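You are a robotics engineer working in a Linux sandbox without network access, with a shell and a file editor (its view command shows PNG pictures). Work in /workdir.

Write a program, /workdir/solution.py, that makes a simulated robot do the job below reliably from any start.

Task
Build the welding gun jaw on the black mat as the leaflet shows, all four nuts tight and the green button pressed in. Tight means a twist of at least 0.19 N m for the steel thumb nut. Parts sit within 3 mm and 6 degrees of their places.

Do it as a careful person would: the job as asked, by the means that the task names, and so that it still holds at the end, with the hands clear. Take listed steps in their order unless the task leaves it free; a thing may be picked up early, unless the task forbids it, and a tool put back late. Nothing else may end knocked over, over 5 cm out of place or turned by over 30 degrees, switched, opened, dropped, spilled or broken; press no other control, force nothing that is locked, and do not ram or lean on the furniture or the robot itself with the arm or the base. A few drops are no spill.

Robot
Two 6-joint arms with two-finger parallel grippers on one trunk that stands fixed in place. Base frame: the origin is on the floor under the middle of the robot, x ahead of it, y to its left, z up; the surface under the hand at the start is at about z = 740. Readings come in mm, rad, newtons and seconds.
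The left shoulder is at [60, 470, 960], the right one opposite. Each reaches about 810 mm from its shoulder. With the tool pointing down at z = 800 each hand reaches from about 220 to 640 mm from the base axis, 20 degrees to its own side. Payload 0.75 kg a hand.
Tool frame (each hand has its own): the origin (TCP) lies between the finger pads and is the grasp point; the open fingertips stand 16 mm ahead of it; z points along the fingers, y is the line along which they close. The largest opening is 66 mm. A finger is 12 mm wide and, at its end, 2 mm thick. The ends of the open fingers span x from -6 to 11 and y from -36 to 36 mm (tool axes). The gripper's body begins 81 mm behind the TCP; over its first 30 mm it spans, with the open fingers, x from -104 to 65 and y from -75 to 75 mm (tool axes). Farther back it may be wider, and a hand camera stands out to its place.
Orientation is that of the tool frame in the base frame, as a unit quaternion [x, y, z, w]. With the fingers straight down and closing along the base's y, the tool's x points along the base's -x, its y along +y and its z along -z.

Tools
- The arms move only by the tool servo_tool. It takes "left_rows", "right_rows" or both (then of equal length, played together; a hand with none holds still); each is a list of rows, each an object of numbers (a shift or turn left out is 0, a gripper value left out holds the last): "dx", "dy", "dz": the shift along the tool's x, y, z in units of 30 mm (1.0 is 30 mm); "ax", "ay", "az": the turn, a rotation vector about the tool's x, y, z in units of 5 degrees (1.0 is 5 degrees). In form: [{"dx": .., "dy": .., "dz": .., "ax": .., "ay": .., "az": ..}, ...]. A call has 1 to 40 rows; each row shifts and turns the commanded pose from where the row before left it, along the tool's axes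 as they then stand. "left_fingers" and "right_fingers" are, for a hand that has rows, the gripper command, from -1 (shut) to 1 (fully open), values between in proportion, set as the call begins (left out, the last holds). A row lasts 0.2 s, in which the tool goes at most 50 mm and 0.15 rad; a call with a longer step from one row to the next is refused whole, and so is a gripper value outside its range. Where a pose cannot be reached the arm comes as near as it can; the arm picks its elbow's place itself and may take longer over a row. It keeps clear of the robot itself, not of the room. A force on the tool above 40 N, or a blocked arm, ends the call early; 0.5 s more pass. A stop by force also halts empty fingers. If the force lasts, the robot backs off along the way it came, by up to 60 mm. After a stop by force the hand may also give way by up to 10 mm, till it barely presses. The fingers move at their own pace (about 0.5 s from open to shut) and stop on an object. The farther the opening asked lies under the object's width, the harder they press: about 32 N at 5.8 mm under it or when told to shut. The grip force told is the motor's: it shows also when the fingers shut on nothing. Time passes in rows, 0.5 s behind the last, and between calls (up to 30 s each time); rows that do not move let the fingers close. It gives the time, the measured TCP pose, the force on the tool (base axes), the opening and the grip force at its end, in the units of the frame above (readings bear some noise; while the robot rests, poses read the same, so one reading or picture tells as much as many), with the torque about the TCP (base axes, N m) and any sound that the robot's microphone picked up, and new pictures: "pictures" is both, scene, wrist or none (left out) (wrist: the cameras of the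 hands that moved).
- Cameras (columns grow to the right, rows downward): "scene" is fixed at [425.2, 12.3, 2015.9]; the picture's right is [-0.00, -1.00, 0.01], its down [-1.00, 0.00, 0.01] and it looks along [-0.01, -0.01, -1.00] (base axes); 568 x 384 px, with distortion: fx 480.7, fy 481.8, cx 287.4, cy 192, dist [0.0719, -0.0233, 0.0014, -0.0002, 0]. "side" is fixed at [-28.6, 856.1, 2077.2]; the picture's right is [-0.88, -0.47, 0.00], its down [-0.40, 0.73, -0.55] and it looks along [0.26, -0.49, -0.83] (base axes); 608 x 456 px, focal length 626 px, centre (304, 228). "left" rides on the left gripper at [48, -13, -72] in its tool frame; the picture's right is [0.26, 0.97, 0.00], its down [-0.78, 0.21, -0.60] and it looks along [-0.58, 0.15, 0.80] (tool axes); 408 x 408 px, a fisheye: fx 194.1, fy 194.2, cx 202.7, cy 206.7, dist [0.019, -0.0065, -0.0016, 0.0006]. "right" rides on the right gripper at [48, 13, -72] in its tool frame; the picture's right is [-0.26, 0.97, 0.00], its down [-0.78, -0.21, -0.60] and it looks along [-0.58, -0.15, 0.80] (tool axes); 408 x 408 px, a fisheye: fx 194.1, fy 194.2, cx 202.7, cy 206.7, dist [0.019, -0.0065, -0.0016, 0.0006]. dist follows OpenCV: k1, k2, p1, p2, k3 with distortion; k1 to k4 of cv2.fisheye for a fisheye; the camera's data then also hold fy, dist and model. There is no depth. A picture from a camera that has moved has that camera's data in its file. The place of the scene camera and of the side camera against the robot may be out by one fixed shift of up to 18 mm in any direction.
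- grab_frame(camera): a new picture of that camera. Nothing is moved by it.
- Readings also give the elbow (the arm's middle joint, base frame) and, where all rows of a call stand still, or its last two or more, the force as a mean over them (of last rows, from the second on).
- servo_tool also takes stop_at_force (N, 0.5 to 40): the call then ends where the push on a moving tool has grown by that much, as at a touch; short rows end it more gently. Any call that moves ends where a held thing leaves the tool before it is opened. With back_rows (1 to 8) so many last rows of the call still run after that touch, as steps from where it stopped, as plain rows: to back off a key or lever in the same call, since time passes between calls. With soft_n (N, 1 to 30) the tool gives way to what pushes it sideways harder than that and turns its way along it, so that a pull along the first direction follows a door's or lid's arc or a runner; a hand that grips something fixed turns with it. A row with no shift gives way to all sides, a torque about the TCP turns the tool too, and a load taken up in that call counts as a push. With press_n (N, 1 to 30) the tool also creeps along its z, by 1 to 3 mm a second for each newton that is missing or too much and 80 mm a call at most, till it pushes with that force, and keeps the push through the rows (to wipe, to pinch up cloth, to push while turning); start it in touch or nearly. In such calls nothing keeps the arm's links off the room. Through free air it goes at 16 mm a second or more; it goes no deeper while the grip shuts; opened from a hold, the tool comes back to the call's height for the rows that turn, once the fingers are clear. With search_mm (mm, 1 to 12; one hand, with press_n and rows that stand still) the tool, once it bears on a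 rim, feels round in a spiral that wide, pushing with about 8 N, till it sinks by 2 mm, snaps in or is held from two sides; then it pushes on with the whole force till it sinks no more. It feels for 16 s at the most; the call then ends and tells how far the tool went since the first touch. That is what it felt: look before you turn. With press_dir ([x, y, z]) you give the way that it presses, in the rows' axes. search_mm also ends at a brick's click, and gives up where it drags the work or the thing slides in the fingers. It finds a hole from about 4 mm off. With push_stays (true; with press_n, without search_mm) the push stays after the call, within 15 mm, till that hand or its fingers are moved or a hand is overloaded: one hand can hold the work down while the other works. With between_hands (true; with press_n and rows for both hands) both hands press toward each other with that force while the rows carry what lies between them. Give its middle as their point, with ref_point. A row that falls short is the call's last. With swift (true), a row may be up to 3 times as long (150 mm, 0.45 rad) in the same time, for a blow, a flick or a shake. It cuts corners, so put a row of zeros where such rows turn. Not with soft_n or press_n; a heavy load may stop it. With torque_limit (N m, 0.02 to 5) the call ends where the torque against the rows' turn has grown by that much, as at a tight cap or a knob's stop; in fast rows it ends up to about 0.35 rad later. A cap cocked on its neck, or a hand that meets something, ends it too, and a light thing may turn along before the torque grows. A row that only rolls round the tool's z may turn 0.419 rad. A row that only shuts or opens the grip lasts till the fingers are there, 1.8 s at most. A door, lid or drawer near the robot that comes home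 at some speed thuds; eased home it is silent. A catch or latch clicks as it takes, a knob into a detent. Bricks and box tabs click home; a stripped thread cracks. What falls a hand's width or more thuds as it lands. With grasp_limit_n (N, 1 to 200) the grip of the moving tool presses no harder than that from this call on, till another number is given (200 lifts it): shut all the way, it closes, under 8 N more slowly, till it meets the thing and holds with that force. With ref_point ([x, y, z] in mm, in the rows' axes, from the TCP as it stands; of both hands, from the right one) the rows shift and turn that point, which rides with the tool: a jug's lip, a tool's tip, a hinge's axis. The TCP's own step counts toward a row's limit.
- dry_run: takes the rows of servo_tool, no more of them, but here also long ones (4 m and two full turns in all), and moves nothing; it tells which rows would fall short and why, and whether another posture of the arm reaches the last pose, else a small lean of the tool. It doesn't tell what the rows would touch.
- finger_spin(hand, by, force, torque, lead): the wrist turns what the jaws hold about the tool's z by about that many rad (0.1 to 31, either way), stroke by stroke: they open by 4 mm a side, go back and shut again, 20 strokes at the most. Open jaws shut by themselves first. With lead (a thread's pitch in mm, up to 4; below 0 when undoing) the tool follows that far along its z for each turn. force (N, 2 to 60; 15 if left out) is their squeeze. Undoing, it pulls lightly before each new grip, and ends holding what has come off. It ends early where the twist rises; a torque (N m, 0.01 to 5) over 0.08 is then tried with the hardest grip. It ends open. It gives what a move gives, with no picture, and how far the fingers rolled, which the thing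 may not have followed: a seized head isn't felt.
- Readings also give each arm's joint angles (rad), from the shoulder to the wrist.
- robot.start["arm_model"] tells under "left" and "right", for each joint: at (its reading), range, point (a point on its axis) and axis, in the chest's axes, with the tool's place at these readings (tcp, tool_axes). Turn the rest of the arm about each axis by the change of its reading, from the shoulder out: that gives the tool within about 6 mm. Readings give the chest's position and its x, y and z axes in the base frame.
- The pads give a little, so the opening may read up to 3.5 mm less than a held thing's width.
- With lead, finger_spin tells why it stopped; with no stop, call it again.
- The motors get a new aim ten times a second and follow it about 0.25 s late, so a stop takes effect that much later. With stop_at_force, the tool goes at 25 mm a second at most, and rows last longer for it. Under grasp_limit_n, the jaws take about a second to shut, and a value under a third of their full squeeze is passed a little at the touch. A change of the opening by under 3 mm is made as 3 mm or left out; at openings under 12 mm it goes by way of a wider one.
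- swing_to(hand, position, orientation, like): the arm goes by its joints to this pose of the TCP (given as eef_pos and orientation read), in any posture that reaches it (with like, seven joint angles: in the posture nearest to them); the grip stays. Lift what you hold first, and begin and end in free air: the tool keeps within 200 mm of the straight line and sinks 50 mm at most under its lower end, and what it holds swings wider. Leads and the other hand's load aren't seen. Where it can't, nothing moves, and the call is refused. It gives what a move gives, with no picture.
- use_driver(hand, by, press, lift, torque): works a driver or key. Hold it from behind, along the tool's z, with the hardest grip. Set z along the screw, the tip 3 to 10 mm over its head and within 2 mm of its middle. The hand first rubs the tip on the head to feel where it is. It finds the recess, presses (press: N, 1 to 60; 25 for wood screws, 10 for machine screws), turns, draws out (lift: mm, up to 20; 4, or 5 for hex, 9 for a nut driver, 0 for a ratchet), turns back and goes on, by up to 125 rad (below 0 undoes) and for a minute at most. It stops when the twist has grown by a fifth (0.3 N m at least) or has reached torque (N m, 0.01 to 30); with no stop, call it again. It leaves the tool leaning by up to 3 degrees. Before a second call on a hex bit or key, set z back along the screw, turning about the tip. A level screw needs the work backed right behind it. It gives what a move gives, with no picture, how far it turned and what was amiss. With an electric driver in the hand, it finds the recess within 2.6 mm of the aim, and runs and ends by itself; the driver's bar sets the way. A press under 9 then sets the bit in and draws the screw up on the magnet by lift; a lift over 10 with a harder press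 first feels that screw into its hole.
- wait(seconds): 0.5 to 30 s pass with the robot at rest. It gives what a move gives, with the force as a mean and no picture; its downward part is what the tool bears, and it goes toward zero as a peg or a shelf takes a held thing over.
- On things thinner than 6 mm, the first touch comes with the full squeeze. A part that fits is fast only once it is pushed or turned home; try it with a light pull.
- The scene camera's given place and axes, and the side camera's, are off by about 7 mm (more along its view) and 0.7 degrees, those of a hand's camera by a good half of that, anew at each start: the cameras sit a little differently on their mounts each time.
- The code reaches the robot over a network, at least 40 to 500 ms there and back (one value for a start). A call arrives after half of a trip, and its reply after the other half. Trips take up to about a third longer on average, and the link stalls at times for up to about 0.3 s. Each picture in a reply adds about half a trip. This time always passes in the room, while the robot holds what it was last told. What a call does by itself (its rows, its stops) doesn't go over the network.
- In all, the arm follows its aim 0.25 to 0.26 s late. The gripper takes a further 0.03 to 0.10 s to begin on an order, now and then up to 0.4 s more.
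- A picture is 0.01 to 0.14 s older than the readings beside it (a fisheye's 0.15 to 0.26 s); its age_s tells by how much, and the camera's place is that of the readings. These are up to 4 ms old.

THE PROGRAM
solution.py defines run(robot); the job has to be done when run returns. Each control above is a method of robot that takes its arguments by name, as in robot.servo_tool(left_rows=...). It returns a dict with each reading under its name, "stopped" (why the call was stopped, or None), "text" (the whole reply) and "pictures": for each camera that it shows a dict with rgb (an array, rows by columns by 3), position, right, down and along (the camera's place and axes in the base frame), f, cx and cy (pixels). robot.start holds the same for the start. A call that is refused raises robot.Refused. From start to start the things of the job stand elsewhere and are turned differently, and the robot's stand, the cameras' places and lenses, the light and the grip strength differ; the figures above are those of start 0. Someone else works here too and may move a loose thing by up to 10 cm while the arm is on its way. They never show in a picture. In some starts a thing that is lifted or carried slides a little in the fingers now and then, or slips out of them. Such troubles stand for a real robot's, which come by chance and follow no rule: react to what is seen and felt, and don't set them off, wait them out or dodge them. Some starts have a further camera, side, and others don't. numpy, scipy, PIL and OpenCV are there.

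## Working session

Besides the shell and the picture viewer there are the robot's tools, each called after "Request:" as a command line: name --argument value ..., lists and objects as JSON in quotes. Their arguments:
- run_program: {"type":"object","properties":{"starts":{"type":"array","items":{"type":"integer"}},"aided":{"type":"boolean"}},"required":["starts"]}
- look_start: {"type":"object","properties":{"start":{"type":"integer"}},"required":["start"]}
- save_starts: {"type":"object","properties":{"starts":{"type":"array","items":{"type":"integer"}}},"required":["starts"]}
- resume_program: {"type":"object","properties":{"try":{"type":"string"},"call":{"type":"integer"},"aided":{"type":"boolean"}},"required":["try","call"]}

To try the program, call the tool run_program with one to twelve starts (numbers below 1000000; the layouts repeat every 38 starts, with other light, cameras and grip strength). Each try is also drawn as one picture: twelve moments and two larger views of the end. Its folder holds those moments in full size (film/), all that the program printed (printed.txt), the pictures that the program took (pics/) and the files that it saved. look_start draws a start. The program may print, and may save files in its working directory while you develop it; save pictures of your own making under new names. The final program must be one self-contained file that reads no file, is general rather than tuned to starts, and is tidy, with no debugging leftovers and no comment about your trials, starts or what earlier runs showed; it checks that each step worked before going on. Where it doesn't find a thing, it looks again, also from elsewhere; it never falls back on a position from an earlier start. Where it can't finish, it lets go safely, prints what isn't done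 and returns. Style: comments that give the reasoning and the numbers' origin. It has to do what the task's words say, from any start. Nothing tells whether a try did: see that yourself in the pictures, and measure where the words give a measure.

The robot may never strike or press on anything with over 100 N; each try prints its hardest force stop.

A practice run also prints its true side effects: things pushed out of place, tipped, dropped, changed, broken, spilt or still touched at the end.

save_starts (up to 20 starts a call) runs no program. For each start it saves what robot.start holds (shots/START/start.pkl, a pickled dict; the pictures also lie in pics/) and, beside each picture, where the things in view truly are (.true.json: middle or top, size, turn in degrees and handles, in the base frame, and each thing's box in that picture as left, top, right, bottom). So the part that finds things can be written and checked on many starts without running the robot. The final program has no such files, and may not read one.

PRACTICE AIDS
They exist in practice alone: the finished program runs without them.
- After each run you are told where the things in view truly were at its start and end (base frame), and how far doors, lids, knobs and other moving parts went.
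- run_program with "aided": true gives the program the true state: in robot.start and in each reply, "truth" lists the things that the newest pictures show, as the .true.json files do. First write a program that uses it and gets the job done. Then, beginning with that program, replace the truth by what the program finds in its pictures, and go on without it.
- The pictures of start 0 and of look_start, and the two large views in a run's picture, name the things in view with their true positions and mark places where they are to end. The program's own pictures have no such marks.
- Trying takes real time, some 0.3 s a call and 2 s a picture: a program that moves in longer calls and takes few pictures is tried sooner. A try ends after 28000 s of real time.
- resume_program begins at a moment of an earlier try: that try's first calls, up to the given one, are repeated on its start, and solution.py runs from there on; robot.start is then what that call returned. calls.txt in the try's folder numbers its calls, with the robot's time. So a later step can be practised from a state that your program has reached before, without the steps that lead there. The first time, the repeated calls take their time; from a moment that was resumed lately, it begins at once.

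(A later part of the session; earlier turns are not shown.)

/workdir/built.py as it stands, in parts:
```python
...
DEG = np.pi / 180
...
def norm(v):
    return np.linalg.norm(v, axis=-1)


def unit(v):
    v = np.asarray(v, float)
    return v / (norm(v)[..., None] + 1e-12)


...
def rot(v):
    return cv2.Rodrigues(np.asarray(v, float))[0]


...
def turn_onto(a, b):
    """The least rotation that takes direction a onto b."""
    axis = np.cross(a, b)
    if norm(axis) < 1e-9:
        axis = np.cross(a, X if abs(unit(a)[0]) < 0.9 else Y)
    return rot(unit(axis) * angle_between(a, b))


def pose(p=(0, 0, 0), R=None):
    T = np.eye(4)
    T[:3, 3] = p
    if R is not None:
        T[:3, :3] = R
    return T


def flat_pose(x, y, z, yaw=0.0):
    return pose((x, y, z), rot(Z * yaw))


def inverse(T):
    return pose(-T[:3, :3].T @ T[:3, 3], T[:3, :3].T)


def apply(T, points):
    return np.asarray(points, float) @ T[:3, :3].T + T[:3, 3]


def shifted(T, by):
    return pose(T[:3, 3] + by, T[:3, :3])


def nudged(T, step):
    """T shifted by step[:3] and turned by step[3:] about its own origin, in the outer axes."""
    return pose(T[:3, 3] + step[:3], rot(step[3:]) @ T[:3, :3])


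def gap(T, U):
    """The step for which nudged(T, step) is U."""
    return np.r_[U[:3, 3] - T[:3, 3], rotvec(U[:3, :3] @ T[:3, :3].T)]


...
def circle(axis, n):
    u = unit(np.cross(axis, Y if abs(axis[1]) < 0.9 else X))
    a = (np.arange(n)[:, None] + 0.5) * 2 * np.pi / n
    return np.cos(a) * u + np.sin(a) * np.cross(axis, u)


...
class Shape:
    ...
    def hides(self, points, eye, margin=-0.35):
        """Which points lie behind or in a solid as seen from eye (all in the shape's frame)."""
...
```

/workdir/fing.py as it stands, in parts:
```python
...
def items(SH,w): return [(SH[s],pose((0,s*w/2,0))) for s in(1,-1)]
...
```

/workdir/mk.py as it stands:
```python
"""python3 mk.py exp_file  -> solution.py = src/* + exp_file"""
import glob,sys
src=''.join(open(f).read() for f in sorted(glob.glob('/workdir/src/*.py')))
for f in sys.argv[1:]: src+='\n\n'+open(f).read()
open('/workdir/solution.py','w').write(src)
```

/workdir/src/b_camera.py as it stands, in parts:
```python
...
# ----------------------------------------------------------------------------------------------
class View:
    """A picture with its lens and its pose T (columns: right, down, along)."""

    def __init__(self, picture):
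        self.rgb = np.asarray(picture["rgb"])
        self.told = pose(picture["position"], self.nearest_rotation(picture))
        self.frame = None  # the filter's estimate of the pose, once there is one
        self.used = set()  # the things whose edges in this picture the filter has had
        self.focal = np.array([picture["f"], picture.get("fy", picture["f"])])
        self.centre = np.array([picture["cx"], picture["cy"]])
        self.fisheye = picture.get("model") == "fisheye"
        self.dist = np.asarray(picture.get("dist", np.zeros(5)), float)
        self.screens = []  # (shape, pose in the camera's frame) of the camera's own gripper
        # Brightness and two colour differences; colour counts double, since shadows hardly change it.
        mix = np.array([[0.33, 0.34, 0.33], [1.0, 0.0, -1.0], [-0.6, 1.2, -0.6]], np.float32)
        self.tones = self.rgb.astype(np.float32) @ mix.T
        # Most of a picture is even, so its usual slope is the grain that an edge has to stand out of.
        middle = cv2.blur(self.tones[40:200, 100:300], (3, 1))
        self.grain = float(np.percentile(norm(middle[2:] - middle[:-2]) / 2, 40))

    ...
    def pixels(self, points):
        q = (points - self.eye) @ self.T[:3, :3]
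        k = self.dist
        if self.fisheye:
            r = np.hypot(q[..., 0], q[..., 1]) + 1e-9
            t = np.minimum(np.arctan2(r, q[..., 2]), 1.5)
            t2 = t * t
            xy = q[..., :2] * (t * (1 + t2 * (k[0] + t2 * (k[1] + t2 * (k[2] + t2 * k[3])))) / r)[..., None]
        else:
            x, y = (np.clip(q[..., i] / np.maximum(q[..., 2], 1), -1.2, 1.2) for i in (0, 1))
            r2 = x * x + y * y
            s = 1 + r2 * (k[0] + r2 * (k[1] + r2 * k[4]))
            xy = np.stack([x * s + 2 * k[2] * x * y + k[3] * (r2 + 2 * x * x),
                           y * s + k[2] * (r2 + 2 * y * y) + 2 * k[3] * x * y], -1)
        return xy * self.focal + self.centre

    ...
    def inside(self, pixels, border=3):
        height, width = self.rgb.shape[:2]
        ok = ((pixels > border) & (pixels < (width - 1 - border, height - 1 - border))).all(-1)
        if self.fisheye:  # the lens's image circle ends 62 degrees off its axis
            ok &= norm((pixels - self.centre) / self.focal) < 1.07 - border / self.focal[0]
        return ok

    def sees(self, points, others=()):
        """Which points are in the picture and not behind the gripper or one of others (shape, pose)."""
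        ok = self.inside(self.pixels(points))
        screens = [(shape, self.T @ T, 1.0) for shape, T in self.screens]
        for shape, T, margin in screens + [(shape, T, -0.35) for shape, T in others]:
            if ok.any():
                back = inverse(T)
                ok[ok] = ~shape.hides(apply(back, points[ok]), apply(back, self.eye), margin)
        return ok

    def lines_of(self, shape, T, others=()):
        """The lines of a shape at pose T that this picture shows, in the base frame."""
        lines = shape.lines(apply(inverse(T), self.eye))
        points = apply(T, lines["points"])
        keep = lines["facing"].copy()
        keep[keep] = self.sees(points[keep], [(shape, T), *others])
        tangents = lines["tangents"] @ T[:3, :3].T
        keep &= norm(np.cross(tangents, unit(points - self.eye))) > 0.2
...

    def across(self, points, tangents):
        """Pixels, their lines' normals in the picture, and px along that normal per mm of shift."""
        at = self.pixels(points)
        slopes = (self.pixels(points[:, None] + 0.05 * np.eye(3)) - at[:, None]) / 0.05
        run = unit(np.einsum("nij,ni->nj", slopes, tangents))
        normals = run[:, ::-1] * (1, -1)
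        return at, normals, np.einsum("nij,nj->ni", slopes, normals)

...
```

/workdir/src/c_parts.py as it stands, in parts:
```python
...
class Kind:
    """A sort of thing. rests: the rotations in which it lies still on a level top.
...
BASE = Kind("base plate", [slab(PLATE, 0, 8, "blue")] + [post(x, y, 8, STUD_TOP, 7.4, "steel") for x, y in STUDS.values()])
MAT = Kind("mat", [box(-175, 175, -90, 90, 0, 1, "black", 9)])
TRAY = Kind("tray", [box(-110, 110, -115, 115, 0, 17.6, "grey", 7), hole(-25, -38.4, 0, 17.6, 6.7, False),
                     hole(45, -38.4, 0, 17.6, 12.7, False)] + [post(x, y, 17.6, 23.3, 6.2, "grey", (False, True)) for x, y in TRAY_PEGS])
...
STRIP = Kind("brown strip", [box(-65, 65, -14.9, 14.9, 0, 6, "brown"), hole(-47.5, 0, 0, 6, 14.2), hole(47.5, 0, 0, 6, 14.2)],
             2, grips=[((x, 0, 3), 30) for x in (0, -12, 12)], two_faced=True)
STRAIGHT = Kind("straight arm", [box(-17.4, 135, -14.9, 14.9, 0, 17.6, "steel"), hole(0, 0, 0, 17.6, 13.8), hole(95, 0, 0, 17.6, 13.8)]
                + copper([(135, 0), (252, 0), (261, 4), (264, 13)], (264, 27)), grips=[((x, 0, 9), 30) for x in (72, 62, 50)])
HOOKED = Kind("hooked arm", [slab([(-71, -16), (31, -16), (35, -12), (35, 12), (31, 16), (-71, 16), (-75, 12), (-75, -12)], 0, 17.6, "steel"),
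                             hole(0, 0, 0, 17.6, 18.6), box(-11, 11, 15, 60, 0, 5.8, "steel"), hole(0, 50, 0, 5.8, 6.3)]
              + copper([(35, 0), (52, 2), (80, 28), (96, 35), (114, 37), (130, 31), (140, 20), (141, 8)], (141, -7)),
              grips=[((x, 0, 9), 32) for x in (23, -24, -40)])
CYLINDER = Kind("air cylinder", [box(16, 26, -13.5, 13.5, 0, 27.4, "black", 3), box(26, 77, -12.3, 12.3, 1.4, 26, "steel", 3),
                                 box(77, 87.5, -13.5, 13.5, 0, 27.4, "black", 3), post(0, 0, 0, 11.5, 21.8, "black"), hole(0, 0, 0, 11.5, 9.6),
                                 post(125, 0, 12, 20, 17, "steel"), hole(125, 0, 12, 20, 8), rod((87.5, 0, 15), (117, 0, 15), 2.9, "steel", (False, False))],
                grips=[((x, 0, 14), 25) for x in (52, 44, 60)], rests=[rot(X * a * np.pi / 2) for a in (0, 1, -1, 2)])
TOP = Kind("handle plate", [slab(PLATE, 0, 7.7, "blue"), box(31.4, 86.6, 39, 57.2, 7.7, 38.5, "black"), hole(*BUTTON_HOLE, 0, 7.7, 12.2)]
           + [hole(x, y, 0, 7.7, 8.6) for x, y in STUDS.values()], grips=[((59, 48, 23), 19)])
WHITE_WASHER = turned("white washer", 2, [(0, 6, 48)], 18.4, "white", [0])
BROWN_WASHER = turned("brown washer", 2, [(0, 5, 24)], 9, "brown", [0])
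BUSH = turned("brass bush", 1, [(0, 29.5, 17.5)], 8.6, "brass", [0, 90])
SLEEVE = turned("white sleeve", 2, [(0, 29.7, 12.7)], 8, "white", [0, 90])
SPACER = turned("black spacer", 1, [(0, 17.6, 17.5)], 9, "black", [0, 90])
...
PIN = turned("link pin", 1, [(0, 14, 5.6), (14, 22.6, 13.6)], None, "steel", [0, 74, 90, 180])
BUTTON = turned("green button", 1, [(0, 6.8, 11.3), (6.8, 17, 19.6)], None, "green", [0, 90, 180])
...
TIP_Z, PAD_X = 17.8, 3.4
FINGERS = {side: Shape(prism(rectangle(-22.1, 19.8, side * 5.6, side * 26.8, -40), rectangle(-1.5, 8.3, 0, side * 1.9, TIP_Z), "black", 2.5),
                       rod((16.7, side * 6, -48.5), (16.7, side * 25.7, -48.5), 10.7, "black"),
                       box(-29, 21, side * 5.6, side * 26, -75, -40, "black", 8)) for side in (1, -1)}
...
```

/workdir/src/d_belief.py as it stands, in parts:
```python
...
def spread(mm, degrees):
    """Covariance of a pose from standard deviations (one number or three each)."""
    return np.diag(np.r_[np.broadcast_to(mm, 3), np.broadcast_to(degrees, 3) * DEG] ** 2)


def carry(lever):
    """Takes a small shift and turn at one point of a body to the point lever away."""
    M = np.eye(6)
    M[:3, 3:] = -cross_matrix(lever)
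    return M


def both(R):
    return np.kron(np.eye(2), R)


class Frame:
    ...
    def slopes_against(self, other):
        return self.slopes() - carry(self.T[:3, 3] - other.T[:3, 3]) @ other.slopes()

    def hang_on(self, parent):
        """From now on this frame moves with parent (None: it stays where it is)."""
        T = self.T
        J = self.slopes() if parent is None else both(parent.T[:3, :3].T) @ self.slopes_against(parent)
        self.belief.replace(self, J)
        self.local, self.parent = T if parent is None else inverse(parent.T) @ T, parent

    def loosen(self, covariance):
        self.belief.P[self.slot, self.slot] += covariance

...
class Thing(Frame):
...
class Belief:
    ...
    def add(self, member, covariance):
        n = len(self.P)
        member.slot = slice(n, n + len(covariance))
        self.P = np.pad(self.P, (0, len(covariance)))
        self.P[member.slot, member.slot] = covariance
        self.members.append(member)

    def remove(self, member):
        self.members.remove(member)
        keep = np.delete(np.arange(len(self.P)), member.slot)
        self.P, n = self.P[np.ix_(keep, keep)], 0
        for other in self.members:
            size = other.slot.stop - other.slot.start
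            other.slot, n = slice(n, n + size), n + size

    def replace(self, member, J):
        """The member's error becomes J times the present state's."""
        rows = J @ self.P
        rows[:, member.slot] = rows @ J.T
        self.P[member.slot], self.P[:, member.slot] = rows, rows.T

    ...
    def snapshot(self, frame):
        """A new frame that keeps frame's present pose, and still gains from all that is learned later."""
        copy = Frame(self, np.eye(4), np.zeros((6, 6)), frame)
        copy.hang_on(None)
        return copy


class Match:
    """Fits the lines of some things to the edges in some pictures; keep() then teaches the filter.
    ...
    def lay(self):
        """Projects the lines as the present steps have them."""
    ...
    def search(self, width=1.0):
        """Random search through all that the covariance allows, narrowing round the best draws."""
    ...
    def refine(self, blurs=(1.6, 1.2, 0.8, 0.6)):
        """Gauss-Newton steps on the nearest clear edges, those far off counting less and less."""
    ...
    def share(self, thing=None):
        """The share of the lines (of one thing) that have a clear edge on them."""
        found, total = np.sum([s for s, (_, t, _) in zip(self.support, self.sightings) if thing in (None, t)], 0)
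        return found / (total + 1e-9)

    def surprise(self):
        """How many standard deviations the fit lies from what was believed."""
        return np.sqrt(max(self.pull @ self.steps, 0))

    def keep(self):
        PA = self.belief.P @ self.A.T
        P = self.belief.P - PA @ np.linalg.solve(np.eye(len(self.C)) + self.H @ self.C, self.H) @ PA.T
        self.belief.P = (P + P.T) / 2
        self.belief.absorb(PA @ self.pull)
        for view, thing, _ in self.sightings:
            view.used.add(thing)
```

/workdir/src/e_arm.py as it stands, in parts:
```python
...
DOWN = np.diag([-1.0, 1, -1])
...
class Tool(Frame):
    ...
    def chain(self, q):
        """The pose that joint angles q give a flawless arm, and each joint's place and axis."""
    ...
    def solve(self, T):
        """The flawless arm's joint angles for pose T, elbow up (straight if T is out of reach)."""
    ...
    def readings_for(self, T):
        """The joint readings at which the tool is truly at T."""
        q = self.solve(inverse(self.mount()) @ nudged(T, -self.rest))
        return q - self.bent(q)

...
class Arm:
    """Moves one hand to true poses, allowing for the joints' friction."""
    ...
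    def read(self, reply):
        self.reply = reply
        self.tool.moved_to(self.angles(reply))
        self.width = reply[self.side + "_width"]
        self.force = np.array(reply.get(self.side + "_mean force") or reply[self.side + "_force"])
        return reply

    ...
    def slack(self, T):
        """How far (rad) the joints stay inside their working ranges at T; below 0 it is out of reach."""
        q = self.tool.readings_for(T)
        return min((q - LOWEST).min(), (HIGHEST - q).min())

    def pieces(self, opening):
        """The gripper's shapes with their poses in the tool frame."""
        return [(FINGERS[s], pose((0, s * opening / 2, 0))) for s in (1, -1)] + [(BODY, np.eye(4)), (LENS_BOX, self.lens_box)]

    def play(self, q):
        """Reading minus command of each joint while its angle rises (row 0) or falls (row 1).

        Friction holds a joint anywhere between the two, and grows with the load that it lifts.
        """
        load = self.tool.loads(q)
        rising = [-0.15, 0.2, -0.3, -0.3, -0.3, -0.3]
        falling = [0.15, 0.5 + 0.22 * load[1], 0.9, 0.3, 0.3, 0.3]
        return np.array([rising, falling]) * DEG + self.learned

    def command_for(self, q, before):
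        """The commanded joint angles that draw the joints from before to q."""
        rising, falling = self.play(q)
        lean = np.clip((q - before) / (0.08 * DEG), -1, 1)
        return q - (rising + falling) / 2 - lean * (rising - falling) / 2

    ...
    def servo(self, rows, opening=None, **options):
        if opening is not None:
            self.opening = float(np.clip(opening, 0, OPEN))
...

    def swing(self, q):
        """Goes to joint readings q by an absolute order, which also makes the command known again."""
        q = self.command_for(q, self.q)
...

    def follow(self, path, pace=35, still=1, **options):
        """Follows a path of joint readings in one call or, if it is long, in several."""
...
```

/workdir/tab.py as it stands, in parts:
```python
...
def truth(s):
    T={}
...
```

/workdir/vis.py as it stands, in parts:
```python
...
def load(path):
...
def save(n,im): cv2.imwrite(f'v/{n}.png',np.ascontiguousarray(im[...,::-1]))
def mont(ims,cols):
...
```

```bash
cd /workdir; cat > t9.py <<'E'
from dev import *
for run in sys.argv[1:]:
    L=pickle.load(open(run+'/log.pkl','rb'))
    for r in L[:int(len(L)*(1 if run==sys.argv[1] else 0))]:
        print(str(r['k']).ljust(5),' '.join('%5.1f/%5.2f/%5.2f|'%(d,c,e) for d,c,e in list(zip((r['goal']-r['q0'])/DEG,(r['q']-r['cmd'])/DEG,(r['q']-r['goal'])/DEG))[:5]),r.get('e',np.zeros(3)).round(1))
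E
python3 t9.py runs/008_start41 | head -52
```

```text
swing  12.1/-0.31/-0.16|  11.8/ 0.05/-0.15|  12.1/ 0.02/ 0.32|   0.0/ 0.11/ 0.11| -24.7/ 0.15/-0.15| [0. 0. 0.]
30      0.2/-0.08/ 0.07|   0.1/ 0.22/ 0.02|  -0.3/ 0.94/ 0.04|  -0.1/ 0.13/-0.17|   0.2/-0.34/-0.04| [-0.1  0.  -0.3]
30      3.6/-0.11/ 0.04|  -1.7/ 2.37/ 0.31|   1.3/-0.11/ 0.19|   0.2/-0.19/ 0.11|   0.4/ 0.14/ 0.44| [-2.1  2.3 -3.2]
8      -0.0/ 0.12/ 0.04|  -1.7/ 2.42/ 0.39|   1.7/-0.16/ 0.14|  -0.1/ 0.19/-0.11|  -1.0/ 0.36/ 0.06| [-1.3  0.9 -3.5]
8       0.2/-0.15/-0.00|  -1.7/ 2.14/ 0.14|   1.5/-0.06/ 0.24|   0.1/-0.19/ 0.11|  -0.4/ 0.29/-0.01| [-1.1  1.2 -2.1]
3       0.1/-0.05/ 0.10|  -0.1/ 2.10/ 0.09|  -0.6/ 0.57/-0.33|  -0.1/ 0.01/-0.29|   0.4/ 0.01/ 0.31| [ 0.5 -0.5  0.8]
3      -0.4/ 0.16/ 0.01|  -0.3/ 2.12/ 0.12|   0.8/-0.06/ 0.24|   0.3/-0.01/ 0.29|  -0.6/ 0.25/-0.05| [-0.6  1.6 -2. ]
3       0.2/-0.03/ 0.12|   0.3/ 0.31/ 0.11|  -0.7/ 0.65/-0.25|  -0.3/ 0.13/-0.17|   0.1/-0.02/ 0.28| [0.5 0.1 0.4]
1.5    -0.3/ 0.21/ 0.06|  -0.3/ 2.14/ 0.14|   0.5/ 0.02/ 0.32|   0.2/-0.13/ 0.17|  -0.4/ 0.09/-0.21| [-0.6  1.5 -2.5]
30     -3.8/ 0.22/ 0.07|   4.2/ 0.11/-0.09|  -5.1/ 0.94/ 0.04|  -0.2/-0.10/-0.40|   0.7/-0.34/-0.04| [-0.4 -0.6  0.5]
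30      2.0/-0.11/ 0.04|  -3.9/ 2.22/ 0.21|   3.9/-0.05/ 0.25|   0.4/-0.01/ 0.29|   0.0/ 0.15/ 0.26| [-1.4  2.5 -2.6]
8      -1.1/ 0.26/ 0.11|  -0.6/ 2.32/ 0.32|   0.4/-0.21/ 0.09|  -0.3/ 0.01/-0.29|  -0.5/ 0.43/ 0.13| [-1.2  0.8 -2.7]
8      -0.3/ 0.28/ 0.13|  -1.7/ 2.10/ 0.13|   1.6/ 0.02/ 0.32|   0.3/-0.19/ 0.11|  -0.4/ 0.16/-0.14| [-0.5  1.9 -2.4]
3      -0.1/ 0.16/ 0.05|   0.4/ 0.34/ 0.14|  -1.0/ 0.62/-0.28|  -0.1/ 0.13/-0.17|   0.3/-0.08/ 0.22| [ 0.5 -0.5  0.3]
3       0.3/-0.14/ 0.01|   0.1/ 0.11/-0.09|  -0.2/ 0.97/ 0.07|   0.2/-0.13/ 0.17|   0.0/-0.07/-0.01| [0.2 0.7 0.3]
3      -0.4/ 0.15/ 0.00|   0.2/ 0.24/ 0.04|  -0.4/ 0.79/-0.11|  -0.2/ 0.13/-0.17|   0.1/-0.32/-0.02| [ 0.2 -0.8  0.2]
1.5    -0.1/ 0.29/ 0.14|   0.1/ 0.40/ 0.20|  -0.1/ 0.47/-0.43|   0.2/-0.41/-0.11|   0.0/ 0.03/ 0.14| [ 1.8 -0.6  0.6]
swing   2.3/-0.25/-0.10|  42.1/ 0.11/-0.09| -72.6/ 1.64/ 0.74|   0.1/-0.13/ 0.17|  30.6/-0.69/-0.39| [0. 0. 0.]
30      0.1/-0.02/ 0.13|   0.1/ 0.85/ 0.65|  -0.7/ 0.03/-0.87|  -0.2/ 0.01/-0.29|   0.4/ 0.11/ 0.41| [ 0.5  0.1 -2.1]
30     -2.6/ 0.19/ 0.04|   7.5/-3.21/-4.30| -14.7/ 5.18/ 6.08|   0.3/-0.18/ 0.11|   7.0/-2.12/-2.73| [-7.2  6.6 11.4]
8       0.1/-0.12/ 0.03|   4.7/-1.99/-3.08|  -6.1/ 1.80/ 2.70|  -0.1/ 0.13/-0.17|   2.3/-0.47/-1.08| [-6.7  4.7 16.4]
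8       0.7/-0.16/-0.01|   2.9/ 2.73/ 1.64|  -2.7/-1.13/-0.23|   0.2/-0.18/ 0.11|   1.2/ 1.06/ 0.45| [-10.2   8.  -17.5]
3       0.0/-0.10/-0.03|  -1.6/ 3.17/ 0.35|   0.2/-0.81/-0.51|  -0.1/ 0.30/-0.00|  -0.5/ 0.37/ 0.07| [-5.   3.3 -2.3]
3      -0.0/ 0.07/ 0.02|  -0.4/ 2.30/-0.51|   0.5/ 0.68/ 0.98|   0.0/ 0.11/ 0.11|  -0.0/-0.08/-0.15| [-7.7  6.6 -1.4]
3      -0.2/ 0.11/-0.04|   0.6/-3.68/-4.77|  -1.0/ 8.56/ 9.46|  -0.1/ 0.13/-0.17|   0.1/-4.46/-5.07| [-9.7  6.1 -1.5]
1.5     0.1/-0.16/-0.02|   4.8/-3.47/-4.56|  -9.5/ 6.67/ 7.57|   0.2/-0.13/ 0.17|   5.0/-2.72/-3.33| [-9.4  7.6  6.2]
30      1.8/-0.25/-0.10|  -4.0/ 3.31/ 0.54|   8.0/-1.17/-0.87|  -0.2/ 0.19/-0.11|  -3.6/ 0.71/ 0.41| [-0.4 -1.4 -1. ]
30     -1.1/ 0.16/ 0.01| -11.0/ 3.07/ 0.41|  22.4/-0.29/ 0.01|   0.1/-0.13/ 0.17| -11.5/ 0.36/ 0.06| [-0.3  1.1 -4.1]
8       0.3/-0.07/ 0.08|  -0.6/ 2.94/ 0.29|   1.1/-0.23/ 0.07|  -0.2/ 0.13/-0.17|  -1.0/ 0.25/-0.05| [-0.4  0.5 -3.2]
8       0.7/-0.11/ 0.04|  -1.2/ 3.01/ 0.37|   1.8/-0.10/ 0.20|   0.2/-0.41/-0.11|  -0.9/ 0.16/-0.14| [-0.8  0.5 -4.6]
3       0.0/-0.00/-0.00|  -1.2/ 2.74/ 0.11|   1.3/ 0.12/ 0.42|   0.1/ 0.10/ 0.40|  -0.5/ 0.02/-0.28| [-0.1  1.7 -3.2]
3       0.0/-0.12/-0.04|   0.4/ 0.60/ 0.40|  -1.1/ 0.56/-0.34|  -0.4/ 0.01/-0.29|   0.4/ 0.06/ 0.36| [-1.2 -0.9 -2.2]
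3      -0.1/ 0.08/-0.07|  -0.3/ 2.95/ 0.32|  -0.1/ 0.51/-0.39|   0.3/-0.13/ 0.17|   0.0/ 0.10/ 0.16| [ 0.5 -0.4 -1.1]
1.5    -0.0/ 0.07/ 0.02|  -0.1/ 2.35/ 0.06|   0.0/ 0.19/-0.06|  -0.2/ 0.19/-0.11|  -0.0/ 0.14/ 0.03| [-0.  -0.2 -0.2]
swing  -4.2/ 0.21/ 0.06|  11.4/ 0.35/ 0.15| -17.5/ 1.12/ 0.22|  -0.1/-0.02/-0.23| -28.9/ 0.58/ 0.28| [0. 0. 0.]
30     -0.1/ 0.06/-0.05|  -0.1/ 3.33/ 0.44|  -0.2/-0.60/-1.50|   0.2/-0.24/ 0.06|  -0.3/ 0.98/ 0.68| [ 1.3 -1.7  4.1]
30      2.5/-0.13/ 0.02|   3.2/ 0.46/ 0.26|  -4.0/ 0.81/-0.09|  -1.8/ 0.03/-0.27|   1.2/-0.04/ 0.26| [-1.   0.1 -3. ]
8       0.4/-0.15/-0.00|  -2.3/ 3.31/ 0.40|   3.4/-0.19/ 0.11|  -0.1/ 0.22/-0.04|  -1.6/ 0.55/ 0.25| [-1.4  0.9 -6.2]
8       0.6/-0.08/ 0.07|   2.6/ 0.39/ 0.19|  -6.0/ 1.39/ 0.49|  -0.3/-0.20/-0.50|   2.6/-0.53/-0.23| [-1.1  0.2 -5.3]
3       0.0/-0.02/-0.01|  -0.9/ 3.70/ 0.78|   1.2/-0.65/-0.35|   0.4/-0.20/ 0.10|  -0.8/ 0.84/ 0.54| [-1.3  1.1 -8.1]
3      -0.0/ 0.01/ 0.00|  -0.9/ 3.29/ 0.36|   1.0/-0.11/ 0.19|  -0.1/-0.10/-0.40|  -1.0/ 0.48/ 0.18| [-2.   0.1 -6.1]
3      -0.1/ 0.07/-0.08|   0.8/-0.07/-0.27|  -2.9/ 2.09/ 1.19|   0.5/ 0.11/ 0.41|   1.3/-0.89/-0.59| [-1.   0.9 -4.1]
1.5     0.1/-0.23/-0.08|  -0.1/ 2.77/-0.16|  -0.5/ 0.93/ 0.03|  -0.4/ 0.12/-0.18|   0.3/-0.24/ 0.06| [-0.9 -1.2  1.7]
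30     -3.4/ 0.10/-0.05|  -4.4/ 2.82/-0.08|   7.7/ 0.89/ 1.19|   2.6/-0.02/ 0.28|  -3.3/-0.46/-0.76| [-1.1  1.1 -6.1]
30     -0.6/-0.02/-0.17|  12.8/-6.92/-8.01| -23.7/ 3.69/ 4.59|   0.2/-0.03/ 0.28|  10.5/-1.40/-2.01| [ 2.1 -3.6 71.2]
8       0.6/-0.11/ 0.04|   8.2/-7.60/-8.69|  -4.6/ 4.89/ 5.79|  -0.6/-0.00/-0.31|   1.8/-2.03/-2.64| [-1.6  0.8 71.8]
8      -0.1/ 0.00/-0.15|   8.3/-7.31/-8.40|  -5.8/ 4.89/ 5.79|   0.3/ 0.16/ 0.47|   3.0/-2.04/-2.65| [-4.   2.8 67.7]
3       0.2/-0.19/-0.04|   8.6/-7.48/-8.57|  -5.8/ 5.06/ 5.96|  -0.5/ 0.15/-0.16|   2.5/-2.16/-2.76| [-4.1  2.1 68.8]
3      -0.1/ 0.06/-0.06|   8.5/-6.44/-7.53|  -6.0/ 3.06/ 3.96|   0.2/-0.13/ 0.18|   2.8/-1.36/-1.96| [-4.6  3.7 68.6]
3       0.0/-0.11/-0.04|   7.7/-6.87/-7.97|  -4.0/ 3.57/ 4.47|  -0.2/ 0.01/-0.29|   1.8/-1.21/-1.82| [-7.5  4.5 69.7]
1.5     0.2/-0.19/-0.04|   8.0/-7.30/-8.39|  -4.5/ 4.37/ 5.27|   0.2/-0.06/ 0.24|   1.8/-1.36/-1.97| [-6.6  5.8 69.6]
swing  29.6/-0.09/ 0.06| -68.2/ 1.58/ 0.18| 115.5/-0.66/-0.36|  -0.3/-0.10/-0.40|  -7.2/ 0.10/-0.20| [0. 0. 0.]
```

```bash
cd /workdir; python3 - <<'E'
s=open('src/b_camera.py').read()
a=s.index('    def sees(');b=s.index('    def across(')
s=s[:a]+'''    def sees(self, points, others=()):
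        """Which points are in the picture and not behind the gripper or one of others (shape, pose)."""
        ok = self.inside(self.pixels(points))
        screens = [(shape, self.T @ T, margin) for shape, T, margin in self.screens]
        for shape, T, margin in screens + [(shape, T, -0.35) for shape, T in others]:
            if ok.any():
                back = inverse(T)
                ok[ok] = ~shape.hides(apply(back, points[ok]), apply(back, self.eye), margin)
        return ok

    def lines_of(self, shape, T):
        """The lines of a shape at pose T that face this camera, in the base frame."""
        lines = shape.lines(apply(inverse(T), self.eye))
        lines.update(points=apply(T, lines["points"]), tangents=lines["tangents"] @ T[:3, :3].T, outward=lines["outward"] @ T[:3, :3].T)
        return some(lines, lines["facing"] & (norm(np.cross(lines["tangents"], unit(lines["points"] - self.eye))) > 0.2))

'''+s[b:]
s=s.replace('''class View:''','''def some(table, keep):
    return {name: column[keep] for name, column in table.items()}


class View:''')
s=s.replace("# (shape, pose in the camera's frame) of the camera's own gripper","# (shape, pose in the camera's frame, margin) of the camera's own gripper")
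s=s.replace('''        q = (points - self.eye) @ self.T[:3, :3]
''','''        T = self.T
        q = (points - T[:3, 3]) @ T[:3, :3]
''')
open('src/b_camera.py','w').write(s)
E
cat > src/f_eyes.py <<'E'


# ----------------------------------------------------------------------------------------------
# Following known things in the hand cameras' pictures
# ----------------------------------------------------------------------------------------------
RESTING = spread((0, 0, 0.3), (0.15, 0.15, 0))  # what is open about the height and lean of a thing on a level top
FINGER_KINDS = {side: Kind("finger", shape.pieces) for side, shape in FINGERS.items()}


class Scene(Belief):
    def __init__(self):
        super().__init__()
        self.things, self.views = [], []

    def put(self, kind, T, covariance, parent=None):
        self.things.append(Thing(self, kind, T, covariance, parent))
        return self.things[-1]

    def forget(self, thing):
        self.things.remove(thing)
        self.remove(thing)

    def all(self, *kinds):
        return [thing for thing in self.things if thing.kind in kinds]

    def one(self, kind):
        return next(iter(self.all(kind)), None)

    def take(self, arm, picture):
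        """Makes a view of a picture from this arm's camera at its present pose."""
        view = View(picture)
        view.arm, view.width, view.frame = arm, arm.width, self.snapshot(arm.camera)
        self.screen(view)
        self.views.append(view)
        return view

    def screen(self, view):
        back = inverse(view.arm.camera.local)
        view.screens = [(shape, back @ T, 0.8) for shape, T in view.arm.pieces(view.width)[:3]]

    def drop_views(self):
        """Pictures hold only until something is moved."""
        while self.views:
            self.remove(self.views.pop().frame)

    def sightings(self, view, things, farthest=430, least=6):
        """(view, thing, lines) for those of things that show enough in a view."""
        things = [t for t in things if norm(t.middle - view.eye) < farthest + t.shape.radius]
        tables = [view.lines_of(t.shape, t.T) for t in things]
        tables = [some(lines, norm(lines["points"] - view.eye) < farthest) for lines in tables]
        if not tables:
            return []
        others = [(t.shape, t.T) for t in self.things if t.kind is not MAT]
        seen = view.sees(np.vstack([lines["points"] for lines in tables]), others)
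        parts = np.split(seen, np.cumsum([len(lines["points"]) for lines in tables])[:-1])
        return [(view, t, some(lines, ok)) for t, lines, ok in zip(things, tables, parts) if ok.sum() >= least]

    def fit(self, views, things, width=1.0, **limits):
        """The best match of things to views, or None if none of them shows."""
        sightings = [s for view in views for s in self.sightings(view, [t for t in things if t not in view.used], **limits)]
        if not sightings:
            return None
        match = Match(self, sightings)
        match.search(width)
        return match.refine()

    def calibrate(self, views):
        """Finds a camera's true place on its hand from the fingers' outlines in its pictures."""
        arm = views[0].arm
        for attempt in range(3):
            fingers, sightings = [], []
            for view in views:
                view.screens = []
                pair = [Thing(self, FINGER_KINDS[s], inverse(arm.camera.local) @ pose((0, s * view.width / 2, 0)), np.zeros((6, 6)), view.frame)
                        for s in (1, -1)]
                for finger in pair:
                    # The finger is exactly known on the tool, so against the camera it has the mount's error.
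                    against = arm.tool.slopes_against(arm.camera)
                    lever = arm.tool.T[:3, :3] @ (arm.camera.local @ finger.local)[:3, 3]
                    self.replace(finger, both(arm.camera.T[:3, :3].T) @ carry(lever) @ against)
                    lines = view.lines_of(finger.shape, finger.T)
                    axes = (view.T @ inverse(arm.camera.local))[:3, :3]
                    outward, height = lines["outward"] @ axes, apply(inverse(finger.T), lines["points"])[:, 2]
                    # Only the blade's and the knuckle's outlines stand against the bench.
                    clear = lines["outline"] & ((lines["piece"] == 0) & (height > -30) | (lines["piece"] == 1) & (outward[:, [0, 2]] > 0).all(1))
                    clear[clear] = view.sees(lines["points"][clear], [(f.shape, f.T) for f in pair])
                    sightings.append((view, finger, some(lines, clear)))
                fingers += pair
            match = Match(self, sightings)
            match.search(1.0 + 0.2 * attempt)
            good = match.refine((2.5, 2, 1.5, 1, 0.8, 0.6)).share() > 0.62
            if good:
                match.keep()
            for finger in fingers:
                self.remove(finger)
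            for view in views:
                self.screen(view)
            if good:
                return match.share()
        return 0

    def steady(self, view, leave_out=()):
        """Corrects a view's pose (and with it the arm's) by the things that are known for sure."""
        things = [t for t in self.things if t.sure and t not in leave_out]
        for width in (1.0, 1.6):
            match = self.fit([view], things, width)
            if match is None:
                return False
            # A thing that has been moved, or is mostly hidden by something unknown, has to stay out of it.
            agreeing = [s for s in match.sightings if match.share(s[1]) > 0.35]
            if match.share() > 0.4 and agreeing:
                if len(agreeing) < len(match.sightings):
                    steps = [step for step, s in zip(match.steps.reshape(-1, 6), match.sightings) if match.share(s[1]) > 0.35]
                    match = Match(self, agreeing)
                    match.steps = np.concatenate(steps)
                    match.lay()
                    match.refine((0.8, 0.6))
                match.keep()
                return match
        return False
E
cat > dev.py <<'E'
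import glob,pickle,json,sys,time,os
os.environ.setdefault('OPENBLAS_NUM_THREADS','1')
def _load():
    src=''.join(open(f).read() for f in sorted(glob.glob('/workdir/src/*.py')))
    if not os.path.exists('/workdir/built.py') or open('/workdir/built.py').read()!=src: open('/workdir/built.py','w').write(src)
_load()
from built import *
import vis
np.set_printoptions(precision=2,suppress=True,linewidth=170)
def draw(v,S,things=None,s=2,col=(255,0,255),im=None):
    if im is None: im=cv2.resize(v.rgb,None,fx=s,fy=s,interpolation=cv2.INTER_CUBIC)
    for _,t,L in S.sightings(v,S.things if things is None else things,farthest=700,least=1):
        for p in v.pixels(L['points']):
            cv2.circle(im,tuple(np.round(((p+.5)*s-.5)*4).astype(int)),2,col,-1,cv2.LINE_AA,2)
    return im
def rect(v,T,x0,x1,y0,y1,z=0,res=0.25,grid=10):
    a,b=np.meshgrid(np.arange(x0,x1,res),np.arange(y1,y0,-res))
    P=apply(T,np.stack([a,b,a*0+z],-1));m=v.pixels(P).astype(np.float32)
    im=cv2.remap(v.rgb,m,None,cv2.INTER_CUBIC)
    if grid:
        for x in range(int(np.ceil(x0/grid))*grid,int(x1),grid):
            for y in range(int(np.ceil(y0/grid))*grid,int(y1),grid):
                cv2.circle(im,(int(round((x-x0)/res)),int(round((y1-y)/res))),2 if x or y else 4,(0,255,0) if x%(5*grid) or y%(5*grid) else (255,0,0),-1)
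    return im
class Fake:
    def __init__(s,n): s.start=pickle.load(open(f'/workdir/shots/{n}/start.pkl','rb')) if isinstance(n,int) else n
E
cat > aid.py <<'E'
def from_truth(S,truth):
    T={}
    for t in truth: T.setdefault(t['name'],[]).append(t)
    w=max(T['white thrust washer'],key=lambda t:t['centre'][1])['centre']
    W=flat_pose(50*round((w[0]-30)/50)+30,50*round((w[1]-37)/50)+37,740,-90*DEG)
    pl=lambda a,b:RESTING+spread((a,a,0),(0,0,b))
    S.put(TRAY,W@pose((75,-75,0)),pl(3,1));S.put(MAT,W@pose((392,-75.5,0)),pl(3,1));S.put(BASE,W@pose((267,-125,1.5)),pl(3,1)+spread((0,0,.7),0))
    for k,name,off in ((WHITE_WASHER,'white thrust washer',(0,0,-3)),(BROWN_WASHER,'brown insulating washer',(0,0,-2.5)),(STRIP,'brown insulating strip',(0,0,-3)),
      (STRAIGHT,'straight copper arm',(-127.5,-7.5,-9)),(HOOKED,'hooked copper arm',(-37.5,-22,-9)),(CYLINDER,'small air cylinder',(-61,0,-14)),(TOP,'blue handle plate',(-61.5,-51,-20)),
      (BUSH,'brass pivot bush',(0,0,-15)),(SLEEVE,'white insulating sleeve',(0,0,-15)),(SPACER,'black spacer',(0,0,-9)),(PIN,'steel link pin',(0,0,-11.3)),(BUTTON,'green trigger button',(0,0,-9))):
        for t in T.get(name,[]):
            if not t['tilt']: S.put(k,flat_pose(*t['centre'],t['yaw']*DEG)@pose(off),pl(1.5,1)+spread((0,0,.4),0))
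E
cat > t8.py <<'E'
from dev import *
import tab
exec(open('aid.py').read())
for s in (11,27,6):
    S=Scene();R=Fake(s);A={h:Arm(R,S,h) for h in('left','right')};from_truth(S,tab.truth(s))
    L=[r for r in pickle.load(open(f'runs/006_start{s}/log.pkl','rb')) if r.get('pictures')];ims=[];seen=set();out=[];t0=time.time()
    for i,r in enumerate(L):
        for h,c in r['pictures'].items():
            a=A[h];a.read(r);v=S.take(a,c)
            if h not in seen:
                m0=a.camera.local;sh=S.calibrate([v]);seen.add(h);print('cal',sh,gap(m0,a.camera.local)/[1,1,1,DEG,DEG,DEG],np.diag(S.P)[a.camera.slot]**.5/[1,1,1,DEG,DEG,DEG])
            T0=v.T;m=S.steady(v);d=gap(T0,v.T)
            out.append(f'{m.share():.2f}/{m.surprise():.0f}/{norm(d[:3]):.1f}/{norm(d[3:])/DEG:.1f}' if m else 'X')
            if i in(0,5,14,20,30,38): ims.append(draw(v,S,s=1.5)[:450])
            S.drop_views()
    print(s,' '.join(out),(time.time()-t0)/len(L),v.grain)
    for a in A.values(): print(a.tool.errors.values/([DEG]*10+[1]*3+[DEG]*3))
    print(S.one(BASE).T[:3,3],S.one(MAT).T[:3,3])
vis.save('a',vis.mont(ims,3))
E
python3 t8.py
```

```text
cal 0.747917117575989 [-2.85  3.31 -2.1  -0.2  -0.02  0.14] [0.24 0.42 0.29 0.21 0.15 0.17]
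cal 0.8422765318241346 [ 3.89  0.03  1.22  0.15 -0.04  0.39] [0.25 0.46 0.25 0.2  0.15 0.2 ]
11 0.90/3/3.6/1.1 0.92/2/1.3/0.2 0.90/2/1.2/0.2 0.89/2/0.7/0.1 0.93/1/1.0/0.2 0.88/2/1.8/0.3 0.92/1/0.8/0.3 0.88/5/1.0/0.1 0.88/2/1.1/0.1 0.86/1/0.7/0.1 0.87/4/2.7/0.1 0.90/3/1.1/0.2 0.90/2/0.7/0.2 0.85/2/1.8/0.3 0.85/1/0.2/0.1 0.85/3/0.9/0.3 0.87/1/0.5/0.2 0.88/1/1.1/0.0 0.91/1/0.6/0.1 0.82/2/1.2/0.1 0.84/1/0.8/0.2 0.89/2/1.4/0.3 0.88/2/0.8/0.2 0.97/2/0.9/0.1 0.94/1/0.6/0.2 0.96/1/0.8/0.1 0.98/1/0.6/0.1 0.86/1/7.7/1.9 0.87/1/1.0/0.3 0.85/2/0.9/0.4 0.82/1/0.8/0.3 0.86/2/1.1/0.3 0.89/3/1.5/0.6 0.91/1/1.2/0.1 0.86/1/1.1/0.1 0.87/3/2.8/0.1 0.88/2/1.2/0.3 0.90/2/0.9/0.2 0.88/2/2.7/0.5 0.89/12/11.9/1.5 0.93/7/6.9/0.8 0.91/5/5.0/0.3 0.89/2/1.2/0.3 0.88/2/1.2/0.3 0.87/2/1.0/0.2 0.89/1/0.3/0.2 0.85/4/2.0/0.8 0.0415048396333735 1.9784674644470215
[ 0.06 -0.16  0.71  0.2   0.81  0.1   0.   -0.04 -0.02  0.23  4.41 -0.91  2.49  0.1  -0.19  0.  ]
[-0.78 -0.2   0.26  1.56  0.47 -0.36  0.05 -0.02  0.26 -0.18  2.02 -1.16  3.21  0.38  0.06 -0.04]
[504.62 169.44 742.51] [554.59  44.47 740.46]
cal 0.7763697805850944 [ 0.4   1.61 -0.8  -0.35 -0.15  0.13] [0.25 0.45 0.27 0.21 0.16 0.18]
cal 0.8855514649008216 [-0.99 -1.23  0.11  0.   -0.31  0.14] [0.23 0.43 0.27 0.2  0.14 0.17]
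27 0.89/3/6.5/3.2 0.84/2/2.4/0.2 0.81/3/1.5/0.6 0.84/2/1.0/0.3 0.82/2/2.4/0.3 0.81/2/1.7/0.2 0.87/1/0.7/0.2 0.88/3/2.5/0.4 0.90/2/0.5/0.3 0.88/2/1.7/0.1 0.93/4/1.3/1.0 0.85/2/1.4/0.2 0.85/3/0.8/0.2 0.75/3/2.5/0.2 0.72/2/0.7/0.2 0.78/2/1.8/0.2 0.78/2/1.6/0.2 0.86/1/1.1/0.2 0.80/2/0.6/0.2 0.91/1/1.1/0.1 0.91/2/1.3/0.3 0.88/2/1.2/0.4 0.90/1/0.6/0.1 0.91/1/0.5/0.1 0.84/2/1.2/0.3 0.81/1/0.7/0.2 0.80/2/0.8/0.2 0.88/2/9.4/2.1 0.85/1/0.9/0.1 0.86/2/1.0/0.5 0.86/1/0.6/0.2 0.93/1/0.9/0.2 0.91/2/1.2/0.4 0.94/2/1.0/0.3 0.94/2/1.5/0.2 0.90/3/4.5/0.2 0.92/2/0.6/0.3 0.91/2/1.1/0.3 0.88/4/1.3/0.9 0.95/4/2.7/0.7 0.91/2/1.5/0.1 0.93/2/1.7/0.2 0.86/1/0.8/0.1 0.92/2/1.6/0.1 0.90/1/0.4/0.2 0.90/1/0.5/0.1 0.91/1/0.4/0.1 0.04560727261482401 1.200019359588623
[-0.81  0.34  0.48  3.01 -1.7  -1.12  0.01 -0.18  0.06  0.28 -6.66 -3.13  3.72  0.27 -0.22 -0.04]
[-0.85  0.03 -0.22  2.8   0.57 -1.89 -0.03  0.06  0.31  0.17  1.3  -2.51  0.93  0.08  0.06 -0.04]
[454.93 169.45 742.44] [504.75  44.49 740.53]
cal 0.7833296689158611 [ 3.45 -0.23  4.54 -0.08 -0.05 -0.  ] [0.24 0.45 0.2  0.2  0.15 0.19]
cal 0.8660159672227853 [-2.6  -2.64  1.15 -0.27 -0.27  0.15] [0.22 0.41 0.24 0.2  0.14 0.17]
6 0.92/2/1.3/3.5 0.92/2/0.7/0.4 0.90/2/0.7/0.5 0.89/2/0.6/0.4 0.91/2/0.9/0.3 0.89/2/2.0/0.2 0.91/1/0.6/0.3 0.90/2/1.1/0.1 0.89/2/0.7/0.3 0.87/2/0.7/0.1 0.92/3/0.9/0.6 0.91/3/2.4/0.4 0.91/3/0.9/0.1 0.88/2/2.3/0.1 0.84/1/0.4/0.1 0.86/2/0.9/0.3 0.86/1/0.7/0.1 0.88/2/1.4/0.1 0.88/1/0.4/0.1 0.85/1/0.3/0.2 0.89/1/0.5/0.2 0.93/1/0.7/0.1 0.87/1/0.9/0.1 X 0.89/1/0.8/0.2 0.74/8/6.4/0.9 X 0.90/1/3.8/0.6 0.89/2/2.1/0.3 0.88/1/0.6/0.2 0.85/1/0.8/0.3 0.91/2/2.1/0.2 0.90/2/1.5/0.3 0.93/1/0.7/0.3 0.91/1/0.6/0.2 0.86/2/1.8/0.4 0.86/2/0.8/0.3 0.89/2/0.9/0.4 0.88/3/2.0/0.7 0.97/1/1.4/0.2 0.98/1/1.0/0.2 0.90/1/0.9/0.1 0.88/1/0.8/0.0 0.87/2/1.4/0.2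 0.86/1/0.6/0.1 0.88/1/0.8/0.1 0.89/1/0.5/0.1 0.04722544487486494 1.469845175743103
[-0.57  0.21 -0.58  1.98  1.64  1.39  0.03 -0.03  0.02  0.42  2.05 -1.13  1.05  0.19 -0.03 -0.03]
[ 0.45 -0.5  -0.29 -1.33 -0.15  1.13 -0.01  0.09  0.11  0.17 -0.38  0.27  1.69 -0.05  0.58  0.02]
[454.81 169.68 742.59] [505.06  44.64 740.53]
```

```bash
cd /workdir; sed -i 's/MAT = Kind("mat", \[box(-175, 175, -90, 90, 0, 1, "black", 9)\])/MAT = Kind("mat", [box(-175, 175, -90, 90, 0, 1.8, "black", 9)])/' src/c_parts.py
sed -i 's/W@pose((267,-125,1.5))/W@pose((267.5,-125,2.2))/' aid.py
python3 - <<'E'
s=open('/workdir/src/e_arm.py').read()
s=s.replace('''        rising = [-0.15, 0.2, -0.3, -0.3, -0.3, -0.3]
        falling = [0.15, 0.5 + 0.22 * load[1], 0.9, 0.3, 0.3, 0.3]''','''        rising = [-0.12, 0.22, -0.1, -0.13, -0.12, -0.2]
        falling = [0.18, 0.55 + 0.24 * load[1], 0.8, 0.13, 0.25, 0.2]''')
s+='''
    def line(self, T, step=20.0):
        """Joint readings along the straight way to the true pose T."""
        way = gap(self.T, T)
        count = int(max(norm(way[:3]) / step, norm(way[3:]) / (step / 200))) + 1
        path = [self.tool.readings_for(nudged(self.T, way * (k + 1) / count)) for k in range(count)]
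        return path
'''
open('/workdir/src/e_arm.py','w').write(s)
E
cat > xl.py <<'E'
import pickle,time,os,re
np.set_printoptions(precision=2,suppress=True,linewidth=170)
def tilted(t,az=0,roll=0): return rot(Z*az*DEG)@rot(-Y*t*DEG)@DOWN@rot(Z*roll*DEG)
LOG=[]
def extra(r):
    return ' | '.join(l for l in r['text'].split('\n') if not re.match(r'(left|right|chest|time)[_ :]',l))
class Ex:
    def __init__(s,robot):
        s.robot=robot;s.S=S=Scene();s.L,s.R=[Arm(robot,S,h) for h in('left','right')];from_truth(S,robot.start['truth']);s.n=0
    def pic(s,a,r=None,save=True):
        r=r or a.servo([{}],pictures='wrist')
        s.S.drop_views();v=s.S.take(a,r['pictures'][a.side])
        if not hasattr(a,'cal'): a.cal=s.S.calibrate([v])
        m=s.S.steady(v,[a.held]);sh=None
        if a.held:
            k=s.S.fit([v],[a.held])
            if k: sh=k.share();k.keep()
        im=cv2.resize(v.rgb,None,fx=2,fy=2,interpolation=cv2.INTER_CUBIC)
        for _,t,L in s.S.sightings(v,s.S.things):
            for p in v.pixels(L['points']): cv2.circle(im,tuple(np.round(((p+.5)*2-.5)*4).astype(int)),2,(255,0,255),-1,cv2.LINE_AA,2)
        cv2.imwrite(f'o{s.n:03d}.jpg',im[...,::-1]);s.n+=1
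        return m and m.share(),sh
    def go(s,a,T,pace=30,look=False,**kw):
        assert a.slack(T)>0,(a.slack(T),a.tool.readings_for(T)/DEG)
        if a.aim is None: a.swing(a.q)
        r=a.follow(a.line(T),pace,2 if look else 1,pictures='wrist' if look else 'none',**kw)
        if r['stopped']: print('STOP',r['stopped'])
        return s.pic(a,r) if look else r
    def az(s,a,p): return np.arctan2(*(p-a.tool.shoulder)[1::-1])/DEG
    def start(s,a):
        o=s.R if a is s.L else s.L
        o.swing(o.tool.solve(pose((400,o.sign*500,1000),DOWN)))
        b=apply(s.S.one(BASE).T,(40,30,0));R=tilted(0,s.az(a,b))
        a.swing(a.tool.solve(pose((min(b[0],430),b[1]+a.sign*60,930),R)));s.pic(a)
        for ro in(50,-50): s.go(a,pose((min(b[0],430),b[1]+a.sign*60,880),R@rot(Z*ro*DEG)),look=True)
    def pick(s,a,t,at,w,tilt=0,zc=10,roll=0,R=None,limit=None):
        def G():
            p=apply(t.T,at);RR=tilted(tilt,s.az(a,p),roll) if R is None else t.T[:3,:3]@R
            return pose(p,RR)@pose((-PAD_X,0,-zc))
        s.go(a,shifted(G(),Z*80),look=True,opening=w+16)
        s.go(a,shifted(G(),Z*30),look=True)
        s.go(a,G(),12,look=True);print('grasp err',gap(a.T,G())[:3])
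        r=a.servo([{}]*3,opening=0,**({'grasp_limit_n':limit} if limit else {}));print('width',a.width,r[a.side+'_grip_force'],extra(r))
        t.hang_on(a.tool);t.loosen(spread((.7,1,.7),(1.5,2.5,1.5)));a.held=t;l0=t.local
        q=s.go(a,shifted(a.T,Z*(880-a.T[2,3])),look=True);print('lifted',q,gap(l0,t.local)/[1,1,1,DEG,DEG,DEG],a.width)
E
cat > x2.py <<'E'
def run(robot):
    x=Ex(robot);S=x.S;a=x.L;x.start(a);base=S.one(BASE)
    t=S.all(SLEEVE)[0];x.pick(a,t,(0,0,24),13,tilt=15)
    def goal(z,off=(0,0)):
        p=apply(base.T,(off[0],off[1],z));H=t.local
        R=tilted(15,x.az(a,p));R=turn_onto(R@H[:3,2],base.T[:3,2])@R
        return pose(p-R@H[:3,3],R)
    def rel(): 
        M=inverse(base.T)@t.T;return np.r_[M[:3,3],M[:2,2]/DEG]
    x.go(a,goal(120));x.go(a,goal(80),look=True);print(rel())
    for off in ((0,0),(1.5,0),(0,2.5),(-3,-1)):
        for k in range(2):
            q=x.go(a,goal(66,off),10,look=True);print(' hover',off,rel(),q,a.force)
        t0=a.reply['time']
        r=a.servo([{}]*2,press_n=8,search_mm=5,press_dir=list(map(float,-a.T[2,:3])),pictures='wrist');print(extra(r),r['time']-t0,a.force);a.aim=None
        print('  kin',rel());print('  vis',x.pic(a,r),rel(),base.T[:3,3])
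        a.aim=a.tool.chain(a.command_for(a.q,a.q))[0]
        x.go(a,shifted(a.T,Z*(base.T[2,3]+78-t.T[2,3])),10);a.aim=None
        x.go(a,goal(78),10,look=True)
E
python3 mk.py aid.py xl.py x2.py; python3 -c "import solution"
```

```text
(no output)
```

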